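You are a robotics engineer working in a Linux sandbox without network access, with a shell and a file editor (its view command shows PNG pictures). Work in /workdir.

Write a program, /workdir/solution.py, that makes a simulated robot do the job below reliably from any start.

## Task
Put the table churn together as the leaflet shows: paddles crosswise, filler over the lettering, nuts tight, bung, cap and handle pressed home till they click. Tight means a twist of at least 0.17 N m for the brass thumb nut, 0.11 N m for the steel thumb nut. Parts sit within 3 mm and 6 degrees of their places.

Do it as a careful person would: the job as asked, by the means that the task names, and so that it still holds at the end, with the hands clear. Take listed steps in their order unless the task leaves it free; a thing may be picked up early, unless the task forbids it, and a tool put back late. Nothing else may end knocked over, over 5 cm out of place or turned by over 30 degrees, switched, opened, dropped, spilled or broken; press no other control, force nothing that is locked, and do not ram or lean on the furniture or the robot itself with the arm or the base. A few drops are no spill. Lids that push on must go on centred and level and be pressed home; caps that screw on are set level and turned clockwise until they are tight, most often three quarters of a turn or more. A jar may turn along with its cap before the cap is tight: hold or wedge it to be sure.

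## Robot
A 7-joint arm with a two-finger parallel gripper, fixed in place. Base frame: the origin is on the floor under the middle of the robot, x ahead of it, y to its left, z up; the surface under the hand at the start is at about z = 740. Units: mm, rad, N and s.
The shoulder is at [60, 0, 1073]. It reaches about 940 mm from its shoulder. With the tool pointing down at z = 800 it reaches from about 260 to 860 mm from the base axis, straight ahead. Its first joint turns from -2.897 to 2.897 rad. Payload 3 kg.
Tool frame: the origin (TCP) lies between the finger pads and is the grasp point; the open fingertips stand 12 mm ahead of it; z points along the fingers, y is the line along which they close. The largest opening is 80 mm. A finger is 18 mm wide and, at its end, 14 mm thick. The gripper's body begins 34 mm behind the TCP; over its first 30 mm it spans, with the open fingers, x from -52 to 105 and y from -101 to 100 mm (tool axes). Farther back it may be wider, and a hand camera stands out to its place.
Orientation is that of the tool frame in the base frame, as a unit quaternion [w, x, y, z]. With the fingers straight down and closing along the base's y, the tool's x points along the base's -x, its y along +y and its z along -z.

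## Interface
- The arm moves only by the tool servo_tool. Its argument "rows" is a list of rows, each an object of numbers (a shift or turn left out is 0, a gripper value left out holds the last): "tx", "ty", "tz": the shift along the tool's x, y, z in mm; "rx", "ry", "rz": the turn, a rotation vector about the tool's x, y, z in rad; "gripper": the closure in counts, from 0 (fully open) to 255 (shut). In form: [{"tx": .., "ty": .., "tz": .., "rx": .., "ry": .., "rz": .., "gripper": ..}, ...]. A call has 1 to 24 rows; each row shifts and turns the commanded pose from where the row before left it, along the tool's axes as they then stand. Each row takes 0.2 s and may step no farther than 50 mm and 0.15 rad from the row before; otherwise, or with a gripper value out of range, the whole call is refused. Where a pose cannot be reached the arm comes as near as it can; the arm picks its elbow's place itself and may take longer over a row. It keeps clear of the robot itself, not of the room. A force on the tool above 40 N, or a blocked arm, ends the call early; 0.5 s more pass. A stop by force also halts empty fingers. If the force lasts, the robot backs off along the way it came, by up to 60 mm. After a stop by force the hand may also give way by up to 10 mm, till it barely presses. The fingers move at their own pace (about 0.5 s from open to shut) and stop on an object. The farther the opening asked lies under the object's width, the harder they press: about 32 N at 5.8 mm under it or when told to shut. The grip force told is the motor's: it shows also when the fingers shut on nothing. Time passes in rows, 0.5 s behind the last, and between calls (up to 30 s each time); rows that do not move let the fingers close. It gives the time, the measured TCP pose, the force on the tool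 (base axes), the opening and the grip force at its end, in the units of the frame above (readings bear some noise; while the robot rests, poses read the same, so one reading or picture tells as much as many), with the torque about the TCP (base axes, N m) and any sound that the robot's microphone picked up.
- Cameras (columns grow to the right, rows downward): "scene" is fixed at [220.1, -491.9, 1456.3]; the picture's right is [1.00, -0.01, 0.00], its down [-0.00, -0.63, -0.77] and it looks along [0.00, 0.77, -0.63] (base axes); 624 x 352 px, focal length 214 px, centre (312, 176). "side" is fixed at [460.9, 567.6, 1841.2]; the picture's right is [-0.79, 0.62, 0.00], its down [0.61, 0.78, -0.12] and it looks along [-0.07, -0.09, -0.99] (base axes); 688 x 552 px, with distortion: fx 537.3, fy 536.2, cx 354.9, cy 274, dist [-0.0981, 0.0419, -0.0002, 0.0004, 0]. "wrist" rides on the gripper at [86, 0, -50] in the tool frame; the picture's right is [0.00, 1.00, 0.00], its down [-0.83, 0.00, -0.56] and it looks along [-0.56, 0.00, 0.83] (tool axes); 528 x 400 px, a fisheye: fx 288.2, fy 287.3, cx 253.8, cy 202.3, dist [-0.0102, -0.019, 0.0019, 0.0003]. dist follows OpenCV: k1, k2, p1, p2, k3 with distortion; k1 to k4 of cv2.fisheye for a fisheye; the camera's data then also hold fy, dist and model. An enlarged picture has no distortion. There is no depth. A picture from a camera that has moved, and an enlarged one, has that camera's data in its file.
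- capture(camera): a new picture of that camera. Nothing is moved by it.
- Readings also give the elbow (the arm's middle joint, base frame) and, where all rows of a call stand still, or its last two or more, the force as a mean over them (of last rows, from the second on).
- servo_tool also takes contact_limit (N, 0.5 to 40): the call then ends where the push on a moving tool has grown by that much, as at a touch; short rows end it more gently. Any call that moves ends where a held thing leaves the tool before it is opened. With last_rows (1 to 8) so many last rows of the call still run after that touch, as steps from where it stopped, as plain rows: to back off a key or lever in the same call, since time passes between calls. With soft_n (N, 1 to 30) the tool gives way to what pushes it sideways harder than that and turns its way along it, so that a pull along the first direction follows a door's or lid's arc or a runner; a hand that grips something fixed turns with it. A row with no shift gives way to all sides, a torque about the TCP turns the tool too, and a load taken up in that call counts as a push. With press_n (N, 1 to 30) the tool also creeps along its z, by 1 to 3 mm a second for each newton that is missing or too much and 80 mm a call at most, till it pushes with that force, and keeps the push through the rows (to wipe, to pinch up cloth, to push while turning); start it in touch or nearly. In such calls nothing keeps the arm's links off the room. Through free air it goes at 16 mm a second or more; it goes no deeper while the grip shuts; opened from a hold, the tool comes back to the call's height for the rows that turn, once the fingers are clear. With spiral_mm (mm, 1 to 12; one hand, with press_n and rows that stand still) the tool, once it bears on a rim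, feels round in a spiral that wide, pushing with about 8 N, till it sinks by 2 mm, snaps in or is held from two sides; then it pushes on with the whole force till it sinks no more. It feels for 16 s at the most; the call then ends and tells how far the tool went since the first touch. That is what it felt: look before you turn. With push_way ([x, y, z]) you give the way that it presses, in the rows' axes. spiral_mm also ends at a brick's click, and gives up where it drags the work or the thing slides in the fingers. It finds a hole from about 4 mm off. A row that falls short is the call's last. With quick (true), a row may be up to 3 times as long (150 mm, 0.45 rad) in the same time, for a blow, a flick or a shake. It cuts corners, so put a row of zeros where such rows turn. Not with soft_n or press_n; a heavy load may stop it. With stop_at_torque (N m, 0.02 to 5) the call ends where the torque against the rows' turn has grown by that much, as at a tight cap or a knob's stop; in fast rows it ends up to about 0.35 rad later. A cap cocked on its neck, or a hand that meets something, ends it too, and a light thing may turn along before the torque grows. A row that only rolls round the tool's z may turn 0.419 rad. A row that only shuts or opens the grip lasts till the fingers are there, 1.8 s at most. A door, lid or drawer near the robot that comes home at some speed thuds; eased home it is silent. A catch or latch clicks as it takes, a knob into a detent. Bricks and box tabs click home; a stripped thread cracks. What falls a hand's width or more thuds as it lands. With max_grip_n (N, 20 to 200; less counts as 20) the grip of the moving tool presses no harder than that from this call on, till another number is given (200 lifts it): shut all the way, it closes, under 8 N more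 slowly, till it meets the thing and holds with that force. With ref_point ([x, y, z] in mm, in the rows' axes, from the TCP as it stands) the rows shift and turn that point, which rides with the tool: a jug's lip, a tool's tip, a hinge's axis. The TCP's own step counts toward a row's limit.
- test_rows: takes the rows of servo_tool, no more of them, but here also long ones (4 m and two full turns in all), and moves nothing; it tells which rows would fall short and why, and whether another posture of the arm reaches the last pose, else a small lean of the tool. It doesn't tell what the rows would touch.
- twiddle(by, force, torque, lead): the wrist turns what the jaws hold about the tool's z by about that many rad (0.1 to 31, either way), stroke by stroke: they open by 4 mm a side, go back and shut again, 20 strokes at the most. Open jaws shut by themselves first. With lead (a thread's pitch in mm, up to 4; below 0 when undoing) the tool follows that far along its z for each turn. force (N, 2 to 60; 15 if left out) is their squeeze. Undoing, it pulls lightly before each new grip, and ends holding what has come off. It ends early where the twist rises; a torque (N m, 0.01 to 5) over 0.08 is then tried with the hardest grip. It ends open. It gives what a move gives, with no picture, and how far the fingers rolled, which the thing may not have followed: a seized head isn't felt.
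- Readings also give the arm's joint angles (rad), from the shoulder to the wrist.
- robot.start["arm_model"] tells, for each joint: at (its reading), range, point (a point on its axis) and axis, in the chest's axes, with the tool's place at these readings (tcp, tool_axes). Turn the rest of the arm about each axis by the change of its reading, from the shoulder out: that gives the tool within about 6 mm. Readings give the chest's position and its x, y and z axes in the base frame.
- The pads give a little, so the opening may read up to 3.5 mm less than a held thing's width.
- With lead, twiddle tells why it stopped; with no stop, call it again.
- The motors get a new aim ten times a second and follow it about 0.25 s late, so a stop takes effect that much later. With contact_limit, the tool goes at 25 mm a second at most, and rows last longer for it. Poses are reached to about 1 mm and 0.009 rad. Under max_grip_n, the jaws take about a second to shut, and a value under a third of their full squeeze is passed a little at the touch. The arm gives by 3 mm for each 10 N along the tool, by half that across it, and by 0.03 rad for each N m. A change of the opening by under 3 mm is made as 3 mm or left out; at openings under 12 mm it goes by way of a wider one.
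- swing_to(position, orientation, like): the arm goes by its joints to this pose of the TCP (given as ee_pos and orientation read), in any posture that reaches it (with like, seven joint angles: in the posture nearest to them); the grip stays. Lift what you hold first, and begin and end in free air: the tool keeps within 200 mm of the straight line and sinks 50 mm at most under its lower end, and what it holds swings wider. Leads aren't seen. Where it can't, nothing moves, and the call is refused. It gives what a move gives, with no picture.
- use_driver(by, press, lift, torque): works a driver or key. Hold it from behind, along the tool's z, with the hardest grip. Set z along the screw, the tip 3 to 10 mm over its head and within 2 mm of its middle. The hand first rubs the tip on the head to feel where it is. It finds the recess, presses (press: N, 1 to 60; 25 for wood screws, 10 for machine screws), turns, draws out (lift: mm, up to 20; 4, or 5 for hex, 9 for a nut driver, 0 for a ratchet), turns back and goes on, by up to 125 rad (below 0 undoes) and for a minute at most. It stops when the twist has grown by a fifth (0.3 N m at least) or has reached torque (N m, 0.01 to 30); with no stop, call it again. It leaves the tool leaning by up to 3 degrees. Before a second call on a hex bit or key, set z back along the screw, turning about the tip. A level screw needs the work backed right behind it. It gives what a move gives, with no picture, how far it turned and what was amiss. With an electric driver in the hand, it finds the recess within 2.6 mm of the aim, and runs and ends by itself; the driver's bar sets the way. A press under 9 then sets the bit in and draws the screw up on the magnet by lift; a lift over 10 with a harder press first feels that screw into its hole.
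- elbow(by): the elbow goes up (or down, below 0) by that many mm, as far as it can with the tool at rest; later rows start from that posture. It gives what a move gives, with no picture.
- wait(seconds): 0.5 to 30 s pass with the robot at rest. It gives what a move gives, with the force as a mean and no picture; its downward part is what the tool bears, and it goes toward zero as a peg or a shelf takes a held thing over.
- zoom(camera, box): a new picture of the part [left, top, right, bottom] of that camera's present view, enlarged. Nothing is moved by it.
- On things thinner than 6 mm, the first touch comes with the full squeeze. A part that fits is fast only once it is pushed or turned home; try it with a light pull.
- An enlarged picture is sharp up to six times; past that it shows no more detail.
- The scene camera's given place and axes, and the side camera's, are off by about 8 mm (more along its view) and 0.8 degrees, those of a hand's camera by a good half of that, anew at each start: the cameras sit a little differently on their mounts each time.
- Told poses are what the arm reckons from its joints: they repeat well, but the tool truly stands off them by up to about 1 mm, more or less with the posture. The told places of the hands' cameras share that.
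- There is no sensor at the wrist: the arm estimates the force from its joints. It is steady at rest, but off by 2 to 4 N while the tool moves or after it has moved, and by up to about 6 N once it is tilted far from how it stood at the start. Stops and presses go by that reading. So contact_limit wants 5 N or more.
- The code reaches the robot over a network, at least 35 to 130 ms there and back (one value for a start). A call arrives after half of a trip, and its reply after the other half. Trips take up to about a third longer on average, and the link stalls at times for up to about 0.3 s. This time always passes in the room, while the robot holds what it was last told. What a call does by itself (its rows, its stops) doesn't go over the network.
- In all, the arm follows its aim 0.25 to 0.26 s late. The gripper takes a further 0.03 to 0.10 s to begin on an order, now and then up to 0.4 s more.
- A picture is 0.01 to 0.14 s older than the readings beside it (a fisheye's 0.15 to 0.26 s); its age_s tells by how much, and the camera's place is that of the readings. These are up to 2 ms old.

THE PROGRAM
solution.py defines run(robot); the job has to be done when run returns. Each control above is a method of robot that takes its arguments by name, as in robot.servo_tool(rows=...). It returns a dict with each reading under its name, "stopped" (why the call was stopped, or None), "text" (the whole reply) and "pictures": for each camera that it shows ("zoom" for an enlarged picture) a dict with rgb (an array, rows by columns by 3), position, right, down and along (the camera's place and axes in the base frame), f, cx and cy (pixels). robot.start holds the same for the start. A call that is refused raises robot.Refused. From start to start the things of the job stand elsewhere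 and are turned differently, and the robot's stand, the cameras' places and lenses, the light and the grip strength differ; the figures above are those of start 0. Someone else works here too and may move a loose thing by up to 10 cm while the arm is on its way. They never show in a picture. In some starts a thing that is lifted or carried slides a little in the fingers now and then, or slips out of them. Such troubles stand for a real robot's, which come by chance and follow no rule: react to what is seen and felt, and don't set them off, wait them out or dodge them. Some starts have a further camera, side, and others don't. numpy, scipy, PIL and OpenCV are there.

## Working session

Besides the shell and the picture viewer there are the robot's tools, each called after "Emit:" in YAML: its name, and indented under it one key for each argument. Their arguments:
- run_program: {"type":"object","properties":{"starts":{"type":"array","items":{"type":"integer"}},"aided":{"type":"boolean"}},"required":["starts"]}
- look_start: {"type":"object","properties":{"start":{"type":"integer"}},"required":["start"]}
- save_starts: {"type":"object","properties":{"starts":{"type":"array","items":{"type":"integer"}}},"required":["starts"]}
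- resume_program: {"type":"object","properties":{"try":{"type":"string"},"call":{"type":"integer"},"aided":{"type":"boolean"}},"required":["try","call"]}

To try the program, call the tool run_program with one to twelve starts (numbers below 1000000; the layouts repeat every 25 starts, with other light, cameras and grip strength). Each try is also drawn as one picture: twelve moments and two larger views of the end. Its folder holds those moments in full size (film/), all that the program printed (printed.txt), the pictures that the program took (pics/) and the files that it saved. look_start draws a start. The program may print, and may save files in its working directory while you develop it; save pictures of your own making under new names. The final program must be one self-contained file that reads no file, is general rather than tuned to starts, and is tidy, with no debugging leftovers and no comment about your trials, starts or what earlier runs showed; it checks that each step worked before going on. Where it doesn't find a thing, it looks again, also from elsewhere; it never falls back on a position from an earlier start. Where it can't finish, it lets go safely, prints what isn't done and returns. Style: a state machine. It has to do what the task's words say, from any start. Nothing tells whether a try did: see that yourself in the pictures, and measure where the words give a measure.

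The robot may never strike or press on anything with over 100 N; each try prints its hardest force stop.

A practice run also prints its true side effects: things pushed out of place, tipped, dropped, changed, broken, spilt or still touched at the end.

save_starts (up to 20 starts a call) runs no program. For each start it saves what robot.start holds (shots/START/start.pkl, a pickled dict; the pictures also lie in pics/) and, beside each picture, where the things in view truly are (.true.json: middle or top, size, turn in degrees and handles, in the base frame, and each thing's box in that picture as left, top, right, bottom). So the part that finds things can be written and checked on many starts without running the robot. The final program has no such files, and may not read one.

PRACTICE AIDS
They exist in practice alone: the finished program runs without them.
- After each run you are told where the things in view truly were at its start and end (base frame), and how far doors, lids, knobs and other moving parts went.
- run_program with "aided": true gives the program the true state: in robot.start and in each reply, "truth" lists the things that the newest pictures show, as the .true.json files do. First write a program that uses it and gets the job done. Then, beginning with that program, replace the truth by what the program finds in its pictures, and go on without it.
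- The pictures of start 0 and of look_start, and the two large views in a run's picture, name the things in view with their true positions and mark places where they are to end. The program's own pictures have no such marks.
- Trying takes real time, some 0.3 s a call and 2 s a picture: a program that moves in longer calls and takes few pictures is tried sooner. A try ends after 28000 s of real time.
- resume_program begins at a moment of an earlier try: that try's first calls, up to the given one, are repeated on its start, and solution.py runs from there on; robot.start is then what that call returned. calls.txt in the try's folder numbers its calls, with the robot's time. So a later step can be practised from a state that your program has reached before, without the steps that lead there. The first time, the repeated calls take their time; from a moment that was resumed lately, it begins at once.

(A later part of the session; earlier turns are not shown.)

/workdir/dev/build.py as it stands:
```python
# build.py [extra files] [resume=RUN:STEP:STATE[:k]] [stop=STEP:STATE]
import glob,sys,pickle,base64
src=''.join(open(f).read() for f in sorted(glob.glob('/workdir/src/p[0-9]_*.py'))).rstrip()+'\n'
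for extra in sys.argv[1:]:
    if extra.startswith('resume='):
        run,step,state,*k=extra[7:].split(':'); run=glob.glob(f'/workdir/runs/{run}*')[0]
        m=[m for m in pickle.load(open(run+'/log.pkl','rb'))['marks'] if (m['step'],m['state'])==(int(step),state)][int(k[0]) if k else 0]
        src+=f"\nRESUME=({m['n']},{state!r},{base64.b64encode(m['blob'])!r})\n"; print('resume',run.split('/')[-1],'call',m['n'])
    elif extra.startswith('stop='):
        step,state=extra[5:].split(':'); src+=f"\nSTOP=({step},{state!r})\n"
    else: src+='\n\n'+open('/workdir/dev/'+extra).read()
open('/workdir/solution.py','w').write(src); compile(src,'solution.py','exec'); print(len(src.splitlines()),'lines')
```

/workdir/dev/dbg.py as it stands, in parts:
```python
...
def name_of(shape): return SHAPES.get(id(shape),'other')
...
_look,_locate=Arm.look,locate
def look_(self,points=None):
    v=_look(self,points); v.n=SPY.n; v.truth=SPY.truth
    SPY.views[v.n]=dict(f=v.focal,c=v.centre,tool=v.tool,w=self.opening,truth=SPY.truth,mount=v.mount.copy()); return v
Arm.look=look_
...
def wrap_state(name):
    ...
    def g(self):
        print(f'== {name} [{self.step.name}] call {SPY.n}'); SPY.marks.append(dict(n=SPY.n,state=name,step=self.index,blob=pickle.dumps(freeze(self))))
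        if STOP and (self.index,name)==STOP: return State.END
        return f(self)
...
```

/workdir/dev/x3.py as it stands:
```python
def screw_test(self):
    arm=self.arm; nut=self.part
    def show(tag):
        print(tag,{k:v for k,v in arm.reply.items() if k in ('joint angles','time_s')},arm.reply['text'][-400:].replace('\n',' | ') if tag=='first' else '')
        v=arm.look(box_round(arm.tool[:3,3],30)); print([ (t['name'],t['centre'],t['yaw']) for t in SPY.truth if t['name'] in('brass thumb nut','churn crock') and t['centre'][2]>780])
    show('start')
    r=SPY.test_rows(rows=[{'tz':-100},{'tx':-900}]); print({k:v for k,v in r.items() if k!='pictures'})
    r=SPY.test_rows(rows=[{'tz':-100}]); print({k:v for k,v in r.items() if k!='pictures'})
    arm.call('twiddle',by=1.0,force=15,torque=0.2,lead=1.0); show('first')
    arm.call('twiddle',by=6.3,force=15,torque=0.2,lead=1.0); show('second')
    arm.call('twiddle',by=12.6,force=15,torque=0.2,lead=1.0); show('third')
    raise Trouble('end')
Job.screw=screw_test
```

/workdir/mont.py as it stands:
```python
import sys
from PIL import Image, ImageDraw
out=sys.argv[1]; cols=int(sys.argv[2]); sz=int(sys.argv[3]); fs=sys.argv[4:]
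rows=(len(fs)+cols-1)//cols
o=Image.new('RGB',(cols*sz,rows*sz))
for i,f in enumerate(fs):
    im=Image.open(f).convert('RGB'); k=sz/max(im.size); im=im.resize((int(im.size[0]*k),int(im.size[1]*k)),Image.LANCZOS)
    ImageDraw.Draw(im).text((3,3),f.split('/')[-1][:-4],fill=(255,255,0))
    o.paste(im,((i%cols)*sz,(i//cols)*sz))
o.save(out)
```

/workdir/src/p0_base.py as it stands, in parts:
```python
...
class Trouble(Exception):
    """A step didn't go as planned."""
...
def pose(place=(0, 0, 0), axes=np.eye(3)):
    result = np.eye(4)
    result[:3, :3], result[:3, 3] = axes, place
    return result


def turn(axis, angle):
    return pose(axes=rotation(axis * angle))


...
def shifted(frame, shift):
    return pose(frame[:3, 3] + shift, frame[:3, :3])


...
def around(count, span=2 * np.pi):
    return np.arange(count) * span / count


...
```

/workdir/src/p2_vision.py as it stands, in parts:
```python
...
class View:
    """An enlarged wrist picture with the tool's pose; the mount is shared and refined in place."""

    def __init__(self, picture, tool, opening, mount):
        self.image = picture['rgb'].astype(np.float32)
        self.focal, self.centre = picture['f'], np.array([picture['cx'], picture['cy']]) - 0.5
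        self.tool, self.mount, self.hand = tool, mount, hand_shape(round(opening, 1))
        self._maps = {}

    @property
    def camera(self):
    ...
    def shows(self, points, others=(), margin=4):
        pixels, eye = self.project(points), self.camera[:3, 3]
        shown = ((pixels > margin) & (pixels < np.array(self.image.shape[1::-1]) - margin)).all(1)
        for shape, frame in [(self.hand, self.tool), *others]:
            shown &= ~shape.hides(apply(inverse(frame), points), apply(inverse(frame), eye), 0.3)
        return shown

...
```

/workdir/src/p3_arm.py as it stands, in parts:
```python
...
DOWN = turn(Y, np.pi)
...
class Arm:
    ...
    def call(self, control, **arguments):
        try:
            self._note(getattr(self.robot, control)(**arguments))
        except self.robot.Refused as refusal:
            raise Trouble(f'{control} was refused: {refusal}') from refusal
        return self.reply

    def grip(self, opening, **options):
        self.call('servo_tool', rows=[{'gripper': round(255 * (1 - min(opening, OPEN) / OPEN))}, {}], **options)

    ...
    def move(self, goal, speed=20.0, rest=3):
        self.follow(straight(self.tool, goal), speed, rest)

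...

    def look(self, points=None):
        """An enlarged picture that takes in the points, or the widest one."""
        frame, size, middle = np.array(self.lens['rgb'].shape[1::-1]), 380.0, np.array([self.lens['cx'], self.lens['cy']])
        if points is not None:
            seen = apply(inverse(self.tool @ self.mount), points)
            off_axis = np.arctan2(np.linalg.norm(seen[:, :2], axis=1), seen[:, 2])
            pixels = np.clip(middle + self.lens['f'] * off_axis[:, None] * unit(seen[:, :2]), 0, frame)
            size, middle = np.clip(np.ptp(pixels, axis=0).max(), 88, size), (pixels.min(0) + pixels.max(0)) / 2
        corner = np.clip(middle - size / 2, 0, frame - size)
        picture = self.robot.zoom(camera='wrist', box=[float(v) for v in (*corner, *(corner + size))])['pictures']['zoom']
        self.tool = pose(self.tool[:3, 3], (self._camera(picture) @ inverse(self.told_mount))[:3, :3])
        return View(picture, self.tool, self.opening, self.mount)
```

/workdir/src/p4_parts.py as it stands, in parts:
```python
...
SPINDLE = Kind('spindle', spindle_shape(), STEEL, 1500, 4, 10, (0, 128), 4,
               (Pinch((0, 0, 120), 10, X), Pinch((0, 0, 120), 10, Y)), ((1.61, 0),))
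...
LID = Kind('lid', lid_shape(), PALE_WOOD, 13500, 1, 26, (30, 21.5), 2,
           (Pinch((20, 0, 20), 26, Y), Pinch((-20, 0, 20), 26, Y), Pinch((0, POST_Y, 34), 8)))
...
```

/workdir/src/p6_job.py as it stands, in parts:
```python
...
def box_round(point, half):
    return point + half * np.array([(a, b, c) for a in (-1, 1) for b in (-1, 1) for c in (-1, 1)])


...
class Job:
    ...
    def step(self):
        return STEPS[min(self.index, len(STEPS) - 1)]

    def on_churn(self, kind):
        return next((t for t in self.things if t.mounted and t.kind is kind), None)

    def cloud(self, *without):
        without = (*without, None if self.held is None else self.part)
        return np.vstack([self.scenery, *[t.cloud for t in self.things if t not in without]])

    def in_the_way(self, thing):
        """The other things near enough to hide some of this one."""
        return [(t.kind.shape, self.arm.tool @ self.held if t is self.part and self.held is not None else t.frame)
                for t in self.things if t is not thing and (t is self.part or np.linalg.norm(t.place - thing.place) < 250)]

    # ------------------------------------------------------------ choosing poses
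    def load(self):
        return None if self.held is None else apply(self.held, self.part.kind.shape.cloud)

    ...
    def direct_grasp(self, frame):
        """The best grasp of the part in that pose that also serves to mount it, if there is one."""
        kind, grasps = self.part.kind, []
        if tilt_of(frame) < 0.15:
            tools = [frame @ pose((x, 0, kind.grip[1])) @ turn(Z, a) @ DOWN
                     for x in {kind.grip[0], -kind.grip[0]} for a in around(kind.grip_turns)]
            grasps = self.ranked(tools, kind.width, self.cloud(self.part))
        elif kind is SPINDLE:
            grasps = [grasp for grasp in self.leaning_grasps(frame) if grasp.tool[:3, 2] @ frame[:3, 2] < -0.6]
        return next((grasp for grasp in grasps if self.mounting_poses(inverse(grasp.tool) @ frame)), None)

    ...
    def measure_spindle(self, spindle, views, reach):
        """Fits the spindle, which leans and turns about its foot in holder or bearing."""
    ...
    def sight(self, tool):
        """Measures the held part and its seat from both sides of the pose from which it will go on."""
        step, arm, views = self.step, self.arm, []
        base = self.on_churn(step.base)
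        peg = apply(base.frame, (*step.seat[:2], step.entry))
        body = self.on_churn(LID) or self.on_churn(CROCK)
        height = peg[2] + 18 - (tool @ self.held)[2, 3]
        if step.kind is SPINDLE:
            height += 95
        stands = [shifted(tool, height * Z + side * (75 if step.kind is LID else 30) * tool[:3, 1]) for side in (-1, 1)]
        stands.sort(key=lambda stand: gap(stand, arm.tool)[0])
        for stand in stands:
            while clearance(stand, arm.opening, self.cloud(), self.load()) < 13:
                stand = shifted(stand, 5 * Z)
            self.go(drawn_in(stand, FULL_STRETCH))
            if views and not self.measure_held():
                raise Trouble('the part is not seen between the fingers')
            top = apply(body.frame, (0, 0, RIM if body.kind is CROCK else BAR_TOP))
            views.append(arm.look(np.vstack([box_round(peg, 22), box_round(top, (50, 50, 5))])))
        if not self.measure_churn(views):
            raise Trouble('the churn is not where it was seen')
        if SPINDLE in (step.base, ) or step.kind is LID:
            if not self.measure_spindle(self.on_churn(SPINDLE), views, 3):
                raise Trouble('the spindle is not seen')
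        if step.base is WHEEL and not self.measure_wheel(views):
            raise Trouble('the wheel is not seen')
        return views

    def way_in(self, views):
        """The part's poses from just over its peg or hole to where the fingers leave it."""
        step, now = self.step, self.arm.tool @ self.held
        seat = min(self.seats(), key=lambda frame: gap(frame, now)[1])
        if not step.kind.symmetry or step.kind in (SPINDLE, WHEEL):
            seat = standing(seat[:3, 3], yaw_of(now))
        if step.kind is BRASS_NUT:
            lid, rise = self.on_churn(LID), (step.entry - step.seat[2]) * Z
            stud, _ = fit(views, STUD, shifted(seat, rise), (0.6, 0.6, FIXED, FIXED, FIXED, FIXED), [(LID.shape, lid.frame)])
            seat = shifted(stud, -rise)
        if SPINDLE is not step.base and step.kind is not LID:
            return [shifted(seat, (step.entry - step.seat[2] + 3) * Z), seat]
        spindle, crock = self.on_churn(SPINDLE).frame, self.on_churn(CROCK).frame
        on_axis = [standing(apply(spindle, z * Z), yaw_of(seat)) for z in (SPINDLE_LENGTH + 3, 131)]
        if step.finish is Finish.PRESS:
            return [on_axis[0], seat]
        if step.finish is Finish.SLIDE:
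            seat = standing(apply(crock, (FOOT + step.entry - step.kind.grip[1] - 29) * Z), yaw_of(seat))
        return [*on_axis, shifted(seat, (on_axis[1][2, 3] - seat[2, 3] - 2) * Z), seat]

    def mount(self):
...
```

View /workdir/pics/m.png

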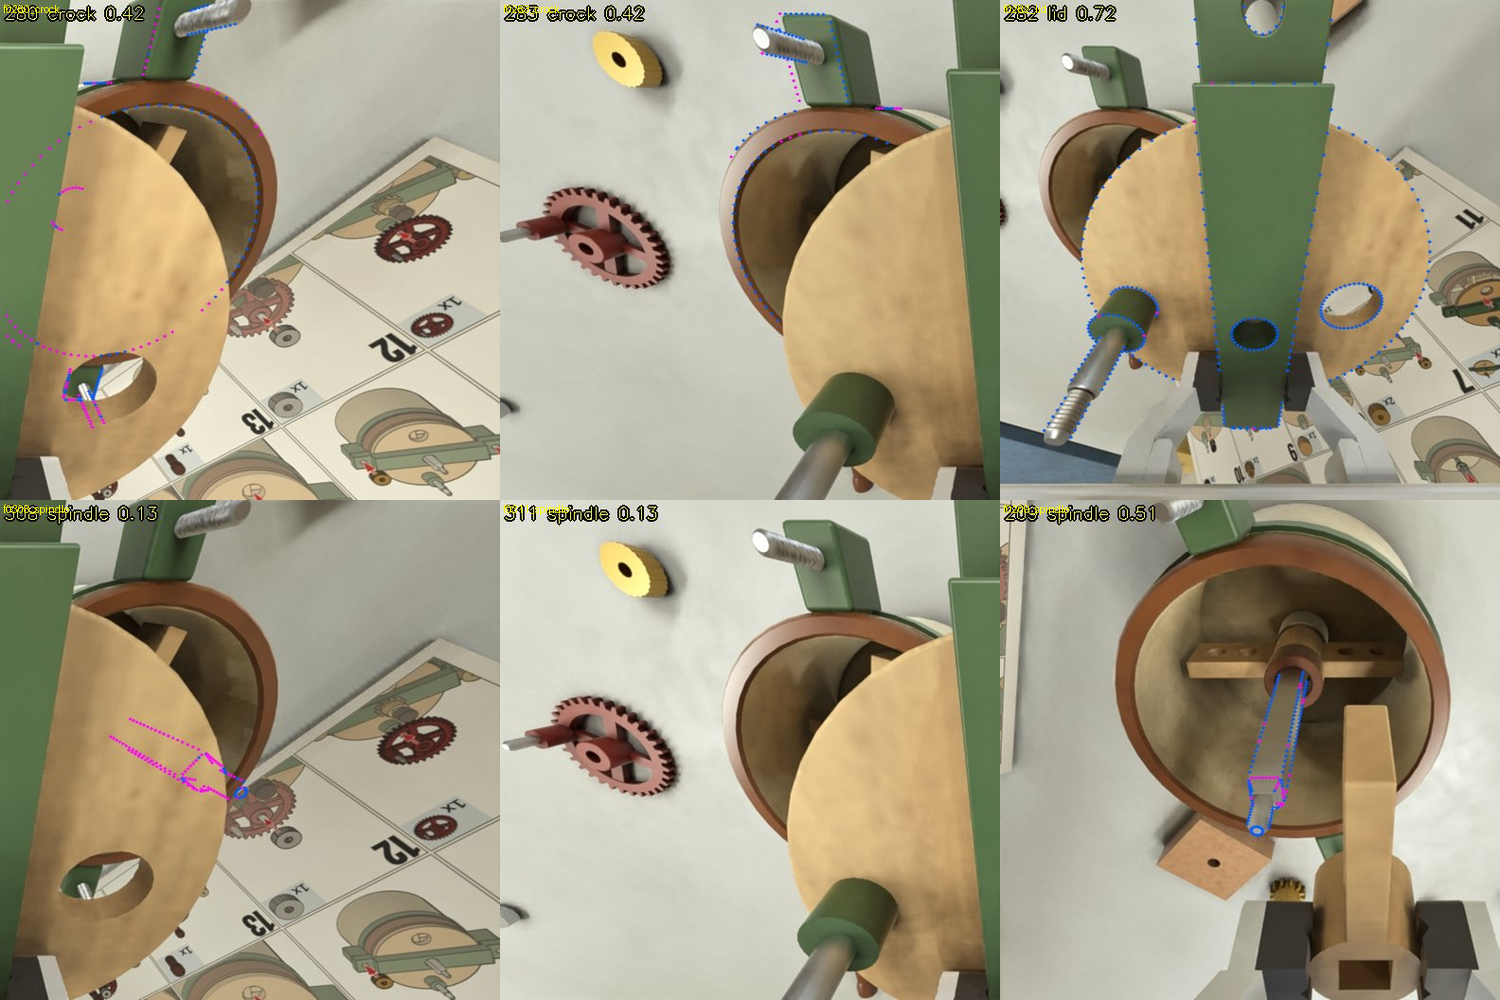

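```bash
cd /workdir; python3 - <<'E'
import re
def sub(f,a,b,n=1):
    s=open(f).read(); assert s.count(a)>=1,(f,a); open(f,'w').write(s.replace(a,b) if n==0 else s.replace(a,b,n))
f='src/p2_vision.py'
sub(f,"""    def __init__(self, picture, tool, opening, mount):""","""    def __init__(self, picture, tool, opening, mount, load=None):""")
sub(f,"""        self._maps = {}

    @property""","""        self.blinds = [(self.hand, tool)] + ([(load[0], tool @ load[1])] if load else [])
        self._maps = {}

    @property""")
sub(f,"for shape, frame in [(self.hand, self.tool), *others]:","for shape, frame in [*self.blinds, *others]:")
f='src/p3_arm.py'
sub(f,'''    def look(self, points=None):
        """An enlarged picture that takes in the points, or the widest one."""''','''    def look(self, points=None, load=None):
        """An enlarged picture that takes in the points, or the widest one; a load is a shape and its pose in the hand."""''')
sub(f,"return View(picture, self.tool, self.opening, self.mount)","return View(picture, self.tool, self.opening, self.mount, load)")
f='src/p6_job.py'
sub(f,'''        return [(t.kind.shape, self.arm.tool @ self.held if t is self.part and self.held is not None else t.frame)
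                for t in self.things if t is not thing and (t is self.part or np.linalg.norm(t.place - thing.place) < 250)]
''','''        return [(t.kind.shape, t.frame) for t in self.resting(thing) if np.linalg.norm(t.place - thing.place) < 250]
''')
sub(f,'''    def cloud(self, *without):
        without = (*without, None if self.held is None else self.part)
        return np.vstack([self.scenery, *[t.cloud for t in self.things if t not in without]])
''','''    def resting(self, *without):
        return [t for t in self.things if t not in without and (self.held is None or t is not self.part)]

    def cloud(self, *without):
        return np.vstack([self.scenery, *[t.cloud for t in self.resting(*without)]])
''')
sub(f,'''            tools = [frame @ pose((x, 0, kind.grip[1])) @ turn(Z, a) @ DOWN
                     for x in {kind.grip[0], -kind.grip[0]} for a in around(kind.grip_turns)]
''','''            tools = [frame @ turn(Z, a) @ pose((-kind.grip[0], 0, kind.grip[1])) @ DOWN for a in around(kind.grip_turns)]
''')
sub(f,'''        stands = [shifted(tool, height * Z + side * (75 if step.kind is LID else 30) * tool[:3, 1]) for side in (-1, 1)]
''','''        back, aside = (75, 50) if step.kind is LID else (0, 30)
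        stands = [shifted(tool, height * Z + tool[:3, :3] @ (-back, side * aside, 0)) for side in (-1, 1)]
''')
sub(f,"views.append(arm.look(np.vstack([box_round(peg, 22), box_round(top, (50, 50, 5))])))",
"views.append(arm.look(np.vstack([box_round(peg, 22), box_round(top, (50, 50, 5))]), (step.kind.shape, self.held)))")
sub(f,'''        if SPINDLE in (step.base, ) or step.kind is LID:
            if not self.measure_spindle(self.on_churn(SPINDLE), views, 3):
                raise Trouble('the spindle is not seen')
''','''        if step.base is SPINDLE and not self.measure_spindle(base, views, 3):
            raise Trouble('the spindle is not seen')
''')
sub(f,'''        if SPINDLE is not step.base and step.kind is not LID:
''','''        if step.base is not SPINDLE:
''')
f='dev/dbg.py'
sub(f,'''def look_(self,points=None):
    v=_look(self,points);''','''def look_(self,points=None,load=None):
    v=_look(self,points,load);''')
sub(f,"truth=SPY.truth,mount=v.mount.copy()); return v","truth=SPY.truth,mount=v.mount.copy(),load=load and (name_of(load[0]),load[1])); return v")
sub(f,"'secure'" if False else "print(f'== {name} [{self.step.name}] call {SPY.n}');","(name in ('next_step','find') or print(f'== {name} [{self.step.name}] call {SPY.n}'));")
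E
cd dev; python3 build.py dbg.py x3.py resume=016:4:find:1 stop=5:recover
```

```text
resume 016_start0 call 269
1768 lines
```

Emit:
resume_program:
  try: "016_start0"
  call: 269
  aided: true

```text
start 0: the program ran to its end; ended at 691 s after 93 calls; force stops 0; side effects: none; picture: runs/017_start0/film.png
truly, at the start (base frame, mm): churn crock middle [515.0, 509.0, 804.0], turned 175.0 degrees; churn spindle middle [382.0, 635.0, 821.0], turned -47.0 degrees; churn paddle middle [330.0, 786.0, 752.0], turned -46.0 degrees; churn paddle middle [176.0, 628.0, 752.0], turned 133.0 degrees; paddle collar middle [449.0, 331.0, 747.0], turned 157.0 degrees; churn lid middle [674.0, 219.0, 767.0], turned 151.0 degrees; churn pinion middle [321.0, 610.0, 750.0], turned 135.0 degrees; crank wheel middle [510.0, 284.0, 760.0], turned -122.0 degrees; brass thumb nut middle [329.0, 537.0, 747.0], turned -165.0 degrees; brass thumb nut middle [419.0, 373.0, 747.0], turned 63.0 degrees; spindle cap middle [255.0, 510.0, 748.0], turned -86.0 degrees; steel thumb nut middle [651.0, 56.0, 746.0], turned -98.0 degrees; crank handle middle [770.0, 379.0, 750.0], turned 174.0 degrees; filler bung middle [253.0, 424.0, 752.0], turned -74.0 degrees
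truly, at the end (base frame, mm): churn crock middle [515.0, 509.0, 804.0], turned 175.0 degrees; churn spindle middle [515.0, 509.0, 824.0], turned -110.0 degrees; churn paddle middle [515.0, 509.0, 782.0], turned 70.0 degrees; paddle collar middle [515.0, 509.0, 801.0], turned 158.0 degrees; churn lid middle [515.0, 510.0, 867.0], turned 175.0 degrees; churn pinion middle [321.0, 610.0, 750.0], turned 135.0 degrees; crank wheel middle [510.0, 284.0, 760.0], turned -122.0 degrees; brass thumb nut middle [329.0, 537.0, 747.0], turned -165.0 degrees; brass thumb nut middle [438.0, 516.0, 865.0], turned -74.0 degrees; spindle cap middle [255.0, 510.0, 748.0], turned -86.0 degrees; steel thumb nut middle [651.0, 56.0, 746.0], turned -98.0 degrees; crank handle middle [770.0, 379.0, 750.0], turned 174.0 degrees; filler bung middle [253.0, 424.0, 752.0], turned -74.0 degrees; spindle holder middle [385.0, 637.0, 749.0], turned -62.0 degrees; table churn leaflet middle [714.0, 647.0, 873.0], turned -45.0 degrees
, 748.0], 'size': [18.0, 18.0, 17.0], 'yaw': -86.0, 'tilt': 0, 'foot_top_z': [740.0, 757.0]}, {'name': 'steel thumb nut', 'centre': [651.0, 56.0, 746.0], 'size': [20.0, 20.0, 12.0], 'yaw': -98.0, 'tilt': 0, 'foot_top_z': [740.0, 752.0]}, {'name': 'crank handle', 'centre': [770.0, 379.0, 750.0], 'size': [21.0, 21.0, 42.0], 'yaw': 174.0, 'tilt': 83, 'foot_top_z': [737.0, 763.0]}, {'name': 'filler bung', 'centre': [253.0, 424.0, 752.0], 'size': [29.0, 29.0, 24.0], 'yaw': -74.0, 'tilt': 0, 'foot_top_z': [740.0, 764.0]}, {'name': 'spindle holder', 'centre': [385.0, 637.0, 749.0], 'size': [60.0, 60.0, 19.0], 'yaw': -62.0, 'tilt': 0, 'foot_top_z': [740.0, 759.0]}, {'name': 'table churn leaflet', 'centre': [714.0, 647.0, 873.0], 'size': [420.0, 193.0, 265.0], 'yaw': -45.0, 'tilt':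 0, 'foot_top_z': [740.0, 1005.0]}]}
   #357 twiddle {'by': 1.0, 'force': 15, 'torque': 0.2, 'lead': 1.0}  p=[437.3, 517.0, 884.8] F=[-0.2, 0.2, -1.8] M=[0.03, -0.07, -0.01] w=35.4 {'fingers rolled': 0.995, 'strokes': 1} 
first {'time_s': 686.0, 'joint angles': [1.154, 0.525, -0.234, 1.848, 0.183, 0.805, 1.911]} .8] | orientation: [-0.008, 0.519, 0.855, -0.006] | wrist_force: [-0.2, 0.2, -1.8] | mean force: [0.22, 0.38, -1.48] | moment: [0.03, -0.07, -0.01] | grip_width: 35.4 | grasp_force: 0.1 | joint angles: [1.154, 0.525, -0.234, 1.848, 0.183, 0.805, 1.911] | elbow: [169.9, 200.0, 1305.9] | chest position: [0.1, 0.0, 1073.1] | chest axes: [[1.0, 0.0, 0.0], [0.0, 1.0, 0.0], [0.0, 0.0, 1.0]] | fingers rolled: 0.995 | strokes: 1
[('churn crock', [515.0, 509.0, 804.0], 175.0), ('brass thumb nut', [438.0, 516.0, 865.0], -74.0)]
   #359 twiddle {'by': 6.3, 'force': 15, 'torque': 0.2, 'lead': 1.0}  p=[437.2, 517.0, 884.8] F=[-0.1, 0.1, -1.8] M=[0.03, -0.05, -0.01] w=0.6 {'fingers rolled': 0.0, 'strokes': 0} the jaws are shut, and hold nothing
second {'time_s': 689.1, 'joint angles': [1.154, 0.525, -0.234, 1.848, 0.183, 0.805, 1.911]} 
[('churn crock', [515.0, 509.0, 804.0], 175.0), ('brass thumb nut', [438.0, 516.0, 865.0], -74.0)]
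   #361 twiddle {'by': 12.6, 'force': 15, 'torque': 0.2, 'lead': 1.0}  p=[437.3, 517.0, 884.8] F=[-0.1, 0.1, -1.7] M=[0.04, -0.05, -0.01] w=0.6 {'fingers rolled': 0.0, 'strokes': 0} the jaws are shut, and hold nothing
third {'time_s': 691.3, 'joint angles': [1.154, 0.525, -0.236, 1.848, 0.183, 0.805, 1.911]} 
[('churn crock', [515.0, 509.0, 804.0], 175.0), ('brass thumb nut', [438.0, 516.0, 865.0], -74.0)]
first brass nut: end
== recover [first brass nut] call 362
```

```bash
cd /workdir/runs/017_start0; cut -c1-250 printed.txt; ls
```

```text
== pick [lid] call 269
   #270 servo_tool  [143] p=[657.4, 192.6, 1064.4] F=[-0.2, -0.3, 0.9] M=[0.03, -0.05, 0.05] w=35.1  
   fit#273 lid 0.12 [679.73 238.21 739.87] yaw 165.5 tilt 0.0 (0.3s)
lid: the part is not where it was seen
== recover [lid] call 273
   #274 wait {'seconds': 1.5}  p=[650.5, 241.4, 806.5] F=[0.4, 0.0, -0.3] M=[0.04, 0.0, -0.02] w=35.1  
   #275 servo_tool  [114] p=[650.5, 241.4, 806.5] F=[0.4, 0.1, -0.2] M=[0.04, 0.0, -0.03] w=44.1  
== survey [lid] call 276
   #277 servo_tool  [0] p=[650.8, 241.5, 896.5] F=[-0.2, 1.2, -2.9] M=[-0.06, 0.0, -0.1] w=80.0  
   #279 swing_to {'q': [-0.379, 0.161, -0.328, 1.972, -0.534, 1.189, -1.133]}  p=[435.8, -426.4, 1045.0] F=[-0.3, 0.9, -2.0] M=[-0.15, 0.06, 0.05] w=80.0  
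   fit#306 crock 0.69 [514.34 509.98 740.47] yaw 174.8 tilt 0.1 (0.2s)
   patch#309 A=14468 [673. 223.] ('churn lid', 4) [ 0.18  0.29 -0.17] lid=0.76/t0.0 steel nut=0.44/t0.0 2.8s
   patch#312 A=352 [653.  64.] ('steel thumb nut', 8) [ 0.04  0.02 -0.48] steel nut=0.56/t0.0 0.5s
== pick [lid] call 312
   #313 servo_tool  [143] p=[618.3, 22.5, 1031.6] F=[0.8, -0.5, 1.4] M=[0.15, -0.03, -0.17] w=35.4  
   fit#316 lid 0.68 [672.76 219.83 739.97] yaw 150.8 tilt 0.0 (0.2s)
   #319 servo_tool  [255] p=[646.4, 234.5, 761.7] F=[-1.7, -1.0, 0.0] M=[0.19, -0.19, 0.07] w=25.8  
== mount [lid] call 320
   fit#325 lid 0.66 [593.87 551.83 918.37] yaw 174.6 tilt 0.5 (0.2s)
   held True [ 30.86  -0.16 -21.94] yaw -179.9 tilt 0.7 rot [ 0.009 -0.003  0.001] moved [-0.6  -0.39 -0.21]
   fit#323 crock 0.60 [514.58 509.16 739.47] yaw 174.8 tilt 0.2 (0.3s)
   #332 servo_tool {'contact_limit': 7.0}  p=[483.6, 512.7, 861.9] F=[-0.3, 0.3, -1.7] M=[-0.09, 0.16, 0.17] w=25.8  stopped in row 18: TOUCH
== secure [lid] call 332
   #334 servo_tool  [143] p=[484.1, 512.0, 863.8] F=[-0.6, 0.4, -2.0] M=[0.11, 0.04, 0.01] w=35.7  
== check [lid] call 335
== pick [first brass nut] call 335
   #336 servo_tool  [156] p=[484.1, 512.0, 923.6] F=[-0.2, -0.2, -2.2] M=[-0.14, 0.07, -0.07] w=30.7  
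   fit#339 brass nut 0.57 [418.47 371.93 740.8 ] yaw 0.0 tilt 0.0 (0.2s)
   #342 servo_tool  [255] p=[418.1, 371.5, 757.0] F=[-0.5, 0.0, 0.0] M=[-0.05, -0.14, -0.04] w=22.0  
== mount [first brass nut] call 343
   fit#348 brass nut 0.56 [440.62 546.25 883.73] yaw -80.3 tilt 0.8 (0.2s)
   held True [  1.31  -0.06 -17.16] yaw -74.9 tilt 1.1 rot [-0.001 -0.018  0.   ] moved [-0.88  0.19  0.96]
   fit#346 lid 0.52 [514.65 509.33 839.64] yaw 174.2 tilt 0.2 (0.3s)
   #353 servo_tool {'contact_limit': 7.0}  p=[437.6, 517.0, 884.9] F=[0.6, -1.0, 2.2] M=[-0.04, 0.06, 0.16] w=22.0  stopped in row 9: TOUCH
== secure [first brass nut] call 353
start {'time_s': 680.0, 'joint angles': [1.082, 0.52, -0.157, 1.843, 0.127, 0.806, 0.949]} 
[('churn crock', [515.0, 509.0, 804.0], 175.0), ('brass thumb nut', [440.0, 517.0, 875.0], -18.0)]
{'stopped': None, 'text': 'would fall short: row 2 (row 2: the arm is stretched; short by 656.0 mm and 0.0 rad; no clear posture reaches the last pose from here)', 'would fall short': 'row 2 (row 2: the arm is stretched; short by 656.0 mm and 0.0 rad
{'stopped': None, 'text': 'every row is in reach', 'every row is in reach': '', 'truth': [{'name': 'churn crock', 'centre': [515.0, 509.0, 804.0], 'size': [176.0, 126.0, 128.0], 'yaw': 175.0, 'tilt': 0, 'foot_top_z': [740.0, 868.0]}, {'name': 'churn 
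   #357 twiddle {'by': 1.0, 'force': 15, 'torque': 0.2, 'lead': 1.0}  p=[437.3, 517.0, 884.8] F=[-0.2, 0.2, -1.8] M=[0.03, -0.07, -0.01] w=35.4 {'fingers rolled': 0.995, 'strokes': 1} 
first {'time_s': 686.0, 'joint angles': [1.154, 0.525, -0.234, 1.848, 0.183, 0.805, 1.911]} .8] | orientation: [-0.008, 0.519, 0.855, -0.006] | wrist_force: [-0.2, 0.2, -1.8] | mean force: [0.22, 0.38, -1.48] | moment: [0.03, -0.07, -0.01] | grip_wid
[('churn crock', [515.0, 509.0, 804.0], 175.0), ('brass thumb nut', [438.0, 516.0, 865.0], -74.0)]
   #359 twiddle {'by': 6.3, 'force': 15, 'torque': 0.2, 'lead': 1.0}  p=[437.2, 517.0, 884.8] F=[-0.1, 0.1, -1.8] M=[0.03, -0.05, -0.01] w=0.6 {'fingers rolled': 0.0, 'strokes': 0} the jaws are shut, and hold nothing
second {'time_s': 689.1, 'joint angles': [1.154, 0.525, -0.234, 1.848, 0.183, 0.805, 1.911]} 
[('churn crock', [515.0, 509.0, 804.0], 175.0), ('brass thumb nut', [438.0, 516.0, 865.0], -74.0)]
   #361 twiddle {'by': 12.6, 'force': 15, 'torque': 0.2, 'lead': 1.0}  p=[437.3, 517.0, 884.8] F=[-0.1, 0.1, -1.7] M=[0.04, -0.05, -0.01] w=0.6 {'fingers rolled': 0.0, 'strokes': 0} the jaws are shut, and hold nothing
third {'time_s': 691.3, 'joint angles': [1.154, 0.525, -0.236, 1.848, 0.183, 0.805, 1.911]} 
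[('churn crock', [515.0, 509.0, 804.0], 175.0), ('brass thumb nut', [438.0, 516.0, 865.0], -74.0)]
first brass nut: end
== recover [first brass nut] call 362
calls.txt
f0273_lid.jpg
f0306_crock.jpg
f0316_lid.jpg
f0323_crock.jpg
f0325_lid.jpg
f0326_crock.jpg
f0339_brass.jpg
f0346_lid.jpg
f0348_brass.jpg
f0349_lid.jpg
film
film.png
log.pkl
map0309.png
map0312.png
p0309.jpg
p0312.jpg
pics
printed.txt
solution.py
```

```bash
cd /workdir/runs/017_start0; head -5 calls.txt; tail -3 calls.txt; head -3 ../016_start0/calls.txt; tail -2 ../016_start0/calls.txt; ls pics | tail; python3 ../../mont.py /workdir/pics/m.png 3 500 f0323_crock.jpg f0326_crock.jpg f0339_brass.jpg f0346_lid.jpg f0349_lid.jpg f0348_brass.jpg $(ls pics/*zoom.png | tail -4 | head -3)
```

```text
1 1.0 s servo_tool
2 3.0 s servo_tool
3 6.4 s swing_to
4 8.4 s servo_tool
5 8.5 s zoom
360 689.2 s zoom
361 691.3 s twiddle
362 691.4 s zoom
1 1.0 s servo_tool
2 3.0 s servo_tool
3 6.4 s swing_to
325 611.7 s zoom
326 612.0 s zoom
401_zoom.json
401_zoom.png
407_zoom.json
407_zoom.png
411_zoom.json
411_zoom.png
413_zoom.json
413_zoom.png
415_zoom.json
415_zoom.png
```

View /workdir/pics/m.png

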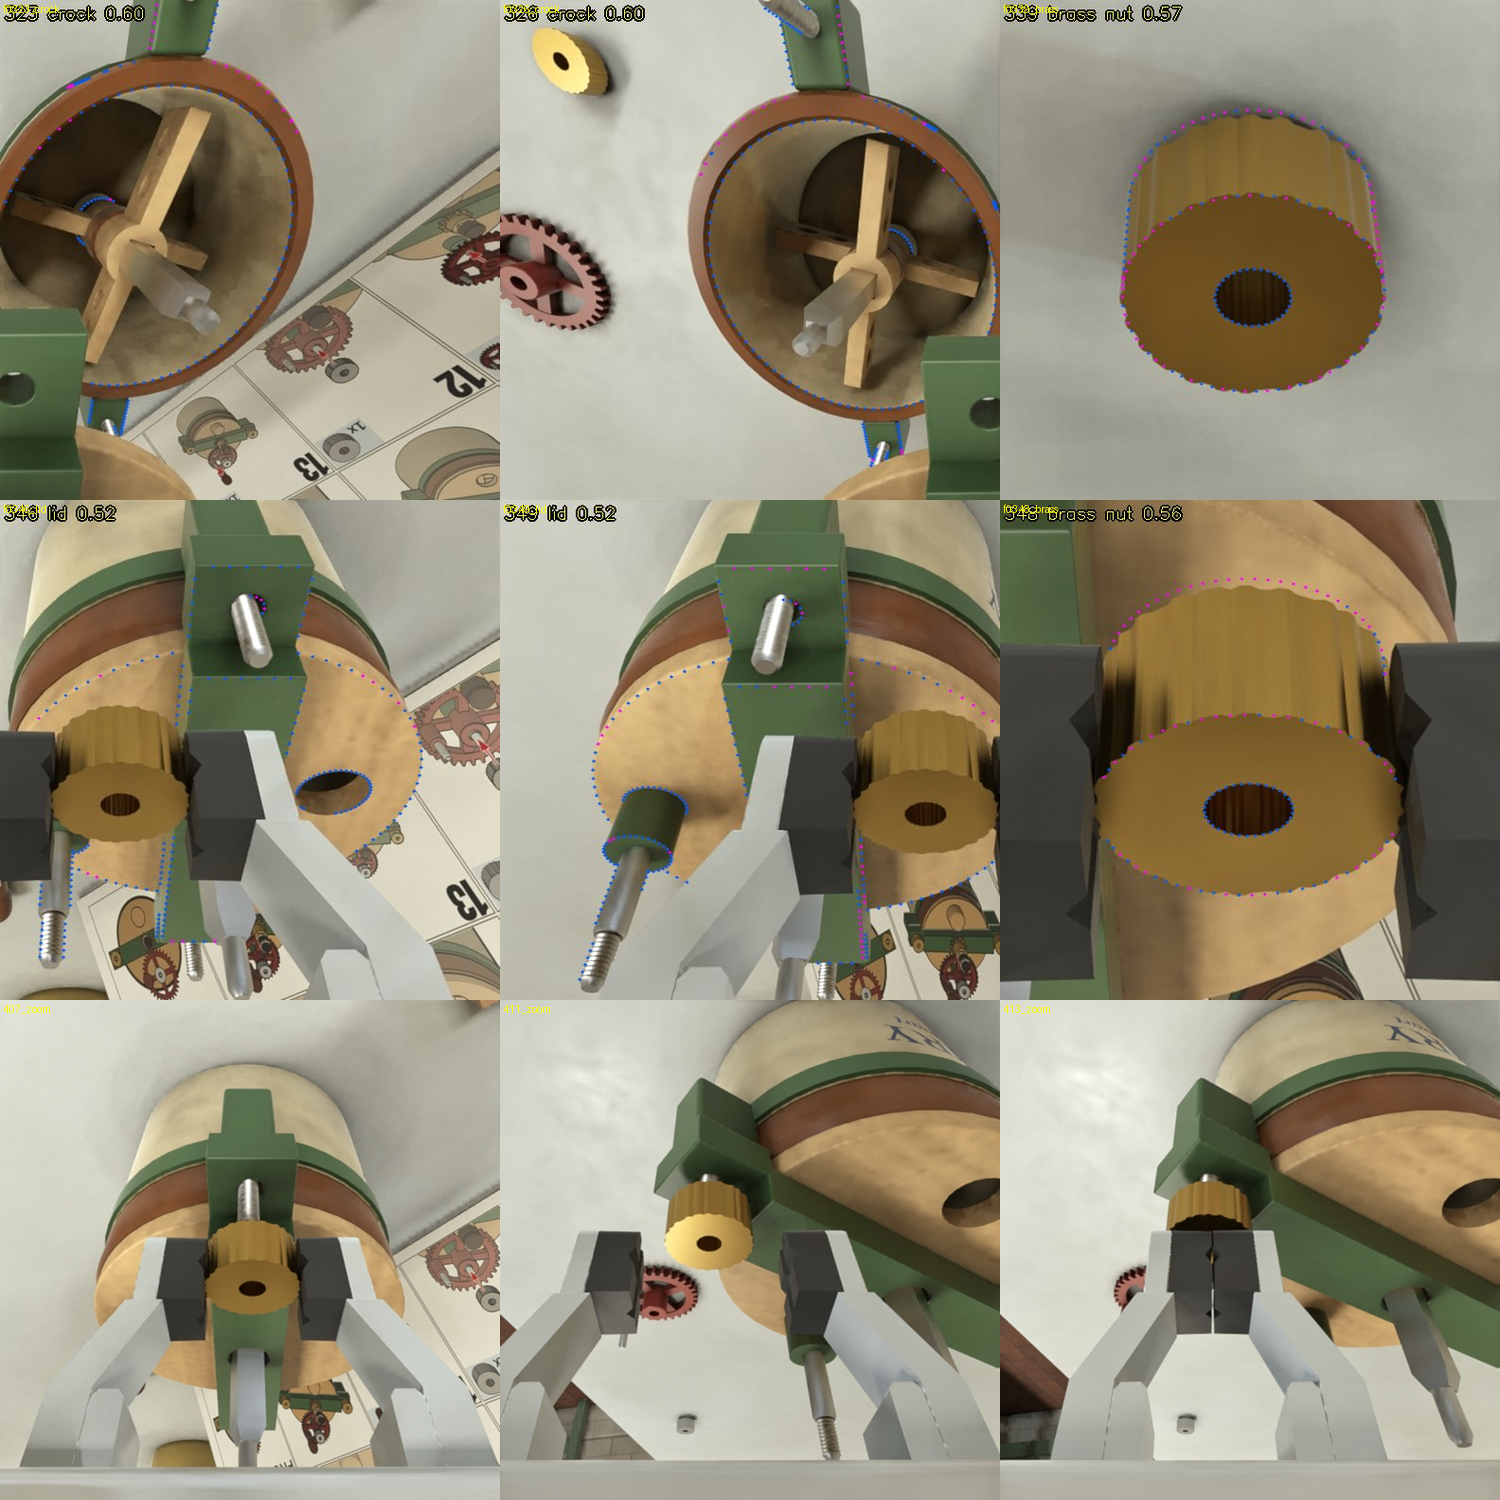

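```bash
cd /workdir/dev; cat > x4.py <<'E'
def screw_test(self):
    arm=self.arm; nut=self.part
    def show(tag):
        print(tag,{k:v for k,v in arm.reply.items() if k in ('joint angles','time_s')})
        v=arm.look(box_round(arm.tool[:3,3],30)); print([ (t['name'],t['centre'],t['yaw']) for t in SPY.truth if t['name'] in('brass thumb nut','churn crock') and t['centre'][2]>780])
    arm.call('servo_tool',rows=[{}]*3,press_n=8,spiral_mm=3); show('spiral')
    arm.call('twiddle',by=6.3,force=15,torque=0.25,lead=1.0); show('a')
    arm.call('twiddle',by=6.3,force=15,torque=0.25,lead=1.0); show('b')
    for i in range(4):
        arm.move(shifted(arm.tool,(873-arm.tool[2,3])*Z))
        arm.call('twiddle',by=12.6,force=15,torque=0.25,lead=0.1); show('c')
        if arm.reply['stopped']: break
    raise Trouble('end')
Job.screw=screw_test
E
python3 build.py dbg.py x4.py resume=017:5:secure stop=5:recover
```

```text
resume 017_start0 call 353
1769 lines
```

Emit:
resume_program:
  try: "017_start0"
  call: 353
  aided: true

```text
start 0: the program ran to its end; ended at 766 s after 9 calls; force stops 0; side effects: none; picture: runs/018_start0/film.png
truly, at the start (base frame, mm): churn crock middle [515.0, 509.0, 804.0], turned 175.0 degrees; churn spindle middle [382.0, 635.0, 821.0], turned -47.0 degrees; churn paddle middle [330.0, 786.0, 752.0], turned -46.0 degrees; churn paddle middle [176.0, 628.0, 752.0], turned 133.0 degrees; paddle collar middle [449.0, 331.0, 747.0], turned 157.0 degrees; churn lid middle [674.0, 219.0, 767.0], turned 151.0 degrees; churn pinion middle [321.0, 610.0, 750.0], turned 135.0 degrees; crank wheel middle [510.0, 284.0, 760.0], turned -122.0 degrees; brass thumb nut middle [329.0, 537.0, 747.0], turned -165.0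 degrees; brass thumb nut middle [419.0, 373.0, 747.0], turned 63.0 degrees; spindle cap middle [255.0, 510.0, 748.0], turned -86.0 degrees; steel thumb nut middle [651.0, 56.0, 746.0], turned -98.0 degrees; crank handle middle [770.0, 379.0, 750.0], turned 174.0 degrees; filler bung middle [253.0, 424.0, 752.0], turned -74.0 degrees
truly, at the end (base frame, mm): churn crock middle [510.0, 526.0, 804.0], turned 160.0 degrees; churn spindle middle [510.0, 526.0, 824.0], turned -125.0 degrees; churn paddle middle [510.0, 526.0, 820.0], turned -35.0 degrees; churn paddle middle [510.0, 526.0, 782.0], turned 55.0 degrees; churn lid middle [511.0, 526.0, 867.0], turned 160.0 degrees; churn pinion middle [321.0, 610.0, 750.0], turned 135.0 degrees; crank wheel middle [510.0, 284.0, 760.0], turned -122.0 degrees; brass thumb nut middle [329.0, 537.0, 747.0], turned -165.0 degrees; brass thumb nut middle [436.0, 552.0, 863.0], turned -52.0 degrees; spindle cap middle [255.0, 510.0, 748.0], turned -86.0 degrees; crank handle middle [770.0, 379.0, 750.0], turned 174.0 degrees; filler bung middle [253.0, 424.0, 752.0], turned -74.0 degrees; spindle holder middle [385.0, 637.0, 749.0], turned -62.0 degrees; table churn leaflet middle [714.0, 647.0, 873.0], turned -45.0 degrees
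== secure [first brass nut] call 353
   #354 servo_tool {'press_n': 8, 'spiral_mm': 3}  p=[435.4, 516.1, 875.2] F=[0.8, 0.0, 0.4] M=[0.11, 0.27, 0.09] w=22.0 {'the tool went since the first touch': [-2.4, -1.2, -9.8]} stopped in row 3: it sank and bears again, or is held from two sides; the commanded pose is now the measured one
spiral {'time_s': 683.6, 'joint angles': [1.08, 0.529, -0.152, 1.859, 0.131, 0.777, 0.949]}
[('churn crock', [515.0, 509.0, 804.0], 175.0), ('brass thumb nut', [438.0, 516.0, 865.0], -17.0)]
   #356 twiddle {'by': 6.3, 'force': 15, 'torque': 0.25, 'lead': 1.0}  p=[437.3, 515.8, 874.5] F=[1.3, -1.2, -1.0] M=[0.02, 0.2, 0.09] w=35.1 {'fingers rolled': 6.301, 'strokes': 3} 
a {'time_s': 710.1, 'joint angles': [0.949, 0.524, -0.014, 1.862, 0.035, 0.763, 1.028]}
[('churn crock', [515.0, 509.0, 804.0], 175.0), ('brass thumb nut', [437.0, 516.0, 864.0], -15.0)]
   #358 twiddle {'by': 6.3, 'force': 15, 'torque': 0.25, 'lead': 1.0}  p=[436.6, 515.8, 874.4] F=[0.5, -0.5, 0.4] M=[0.07, 0.09, 0.14] w=34.8 {'fingers rolled': 6.301, 'strokes': 3} 
b {'time_s': 736.9, 'joint angles': [0.974, 0.522, -0.038, 1.868, 0.059, 0.757, 1.033]}
[('churn crock', [515.0, 509.0, 804.0], 175.0), ('brass thumb nut', [437.0, 516.0, 863.0], -8.0)]
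   #361 twiddle {'by': 12.6, 'force': 15, 'torque': 0.25, 'lead': 0.1}  p=[435.6, 516.5, 872.4] F=[1.6, -0.2, -1.0] M=[0.08, 0.16, -0.03] w=0.0 {'fingers rolled': 1.169, 'strokes': 2} the grip shut on nothing
c {'time_s': 765.7, 'joint angles': [0.867, 0.529, 0.077, 1.864, -0.028, 0.761, -0.752]}
[('churn crock', [510.0, 526.0, 804.0], 160.0), ('brass thumb nut', [436.0, 552.0, 863.0], -52.0)]
first brass nut: end
== recover [first brass nut] call 362
```

```bash
cd /workdir/runs/018_start0; ls . film pics; python3 ../../mont.py /workdir/pics/m.png 4 400 $(ls pics/*zoom.png | tail -4)
```

```text
.:
calls.txt
film
film.png
log.pkl
pics
printed.txt
solution.py

film:
00_519s.png
01_549s.png
02_549s.png
03_578s.png
04_610s.png
05_610s.png
06_642s.png
07_642s.png
08_678s.png
09_737s.png
10_737s.png
11_766s.png

pics:
409_zoom.json
409_zoom.png
411_zoom.json
411_zoom.png
414_zoom.json
414_zoom.png
417_zoom.json
417_zoom.png
```

View /workdir/pics/m.png

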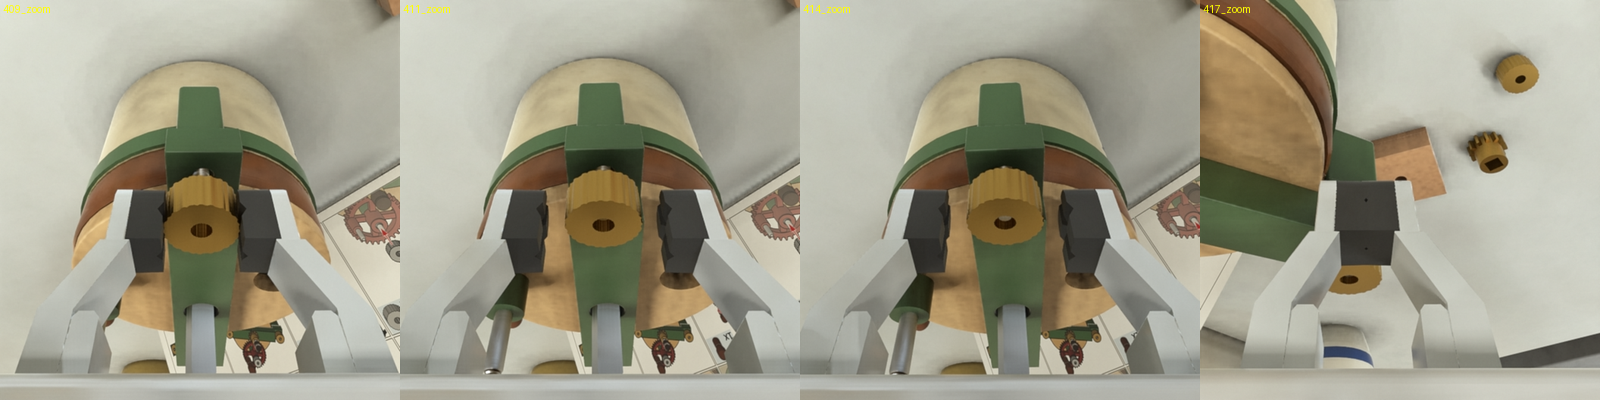

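View /workdir/runs/018_start0/film.png

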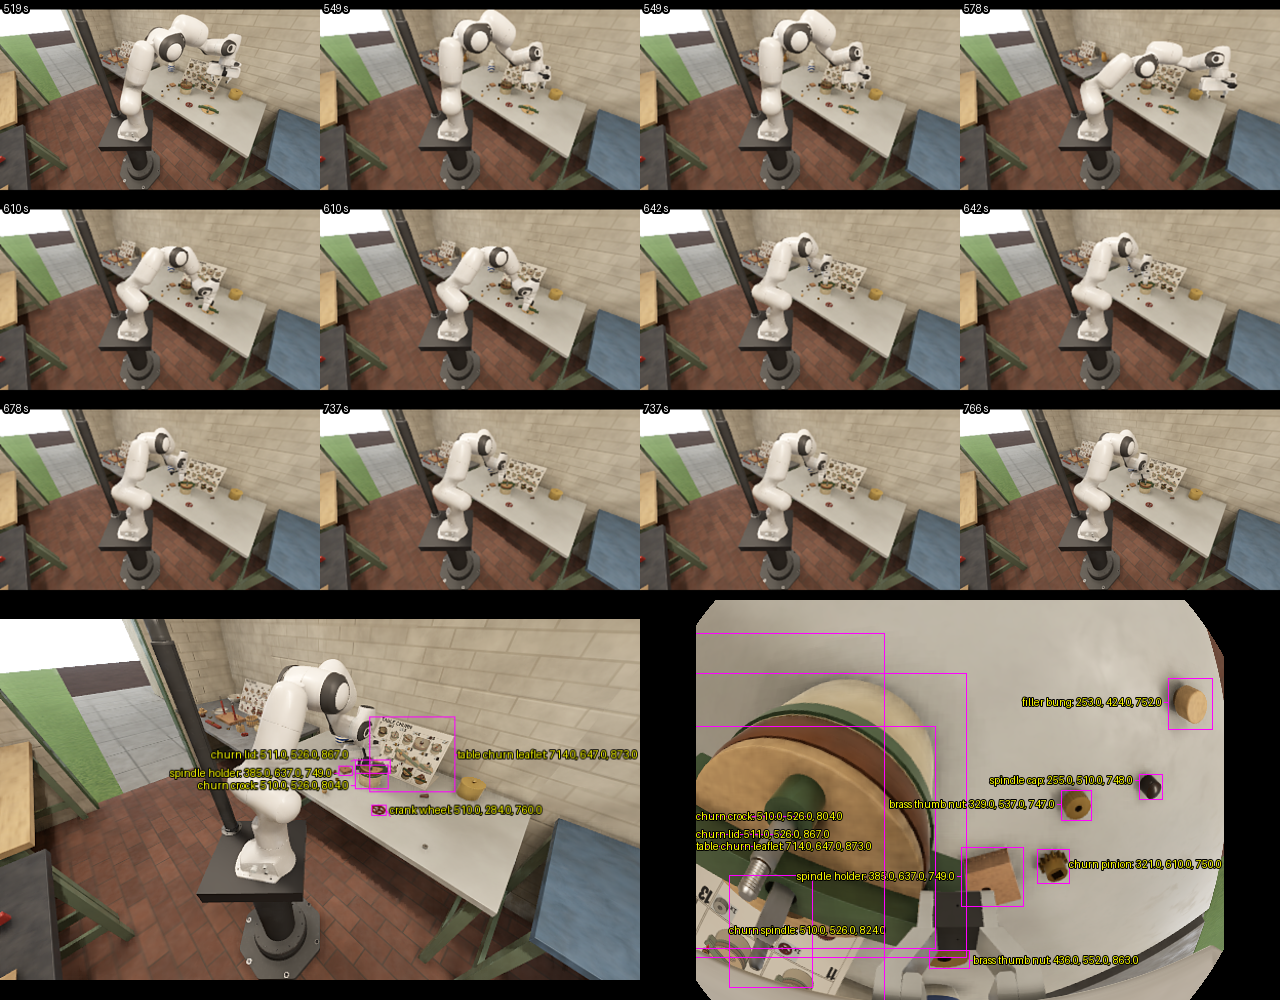

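```bash
cd /workdir/dev; cat > x4.py <<'E'
def screw_test(self):
    arm=self.arm; nut=self.part
    def show(tag):
        print(tag,{k:v for k,v in arm.reply.items() if k in ('joint angles','time_s')})
        v=arm.look(box_round(arm.tool[:3,3],30)); print([ (t['name'],t['centre'],t['yaw']) for t in SPY.truth if t['name'] in('brass thumb nut','churn crock') and t['centre'][2]>780])
    arm.call('servo_tool',rows=[{}]*3,press_n=8,spiral_mm=3); show('spiral')
    base=arm.tool.copy(); base[:3,3]=(437.0,516.0,875.2)
    for i in range(6):
        arm.move(pose(base[:3,3],arm.tool[:3,:3]))
        arm.call('twiddle',by=12.6,force=15,torque=0.25,lead=0.05); show('c')
        if arm.reply['stopped']: break
    raise Trouble('end')
Job.screw=screw_test
E
python3 build.py dbg.py x4.py resume=017:5:secure stop=5:recover
```

```text
resume 017_start0 call 353
1768 lines
```

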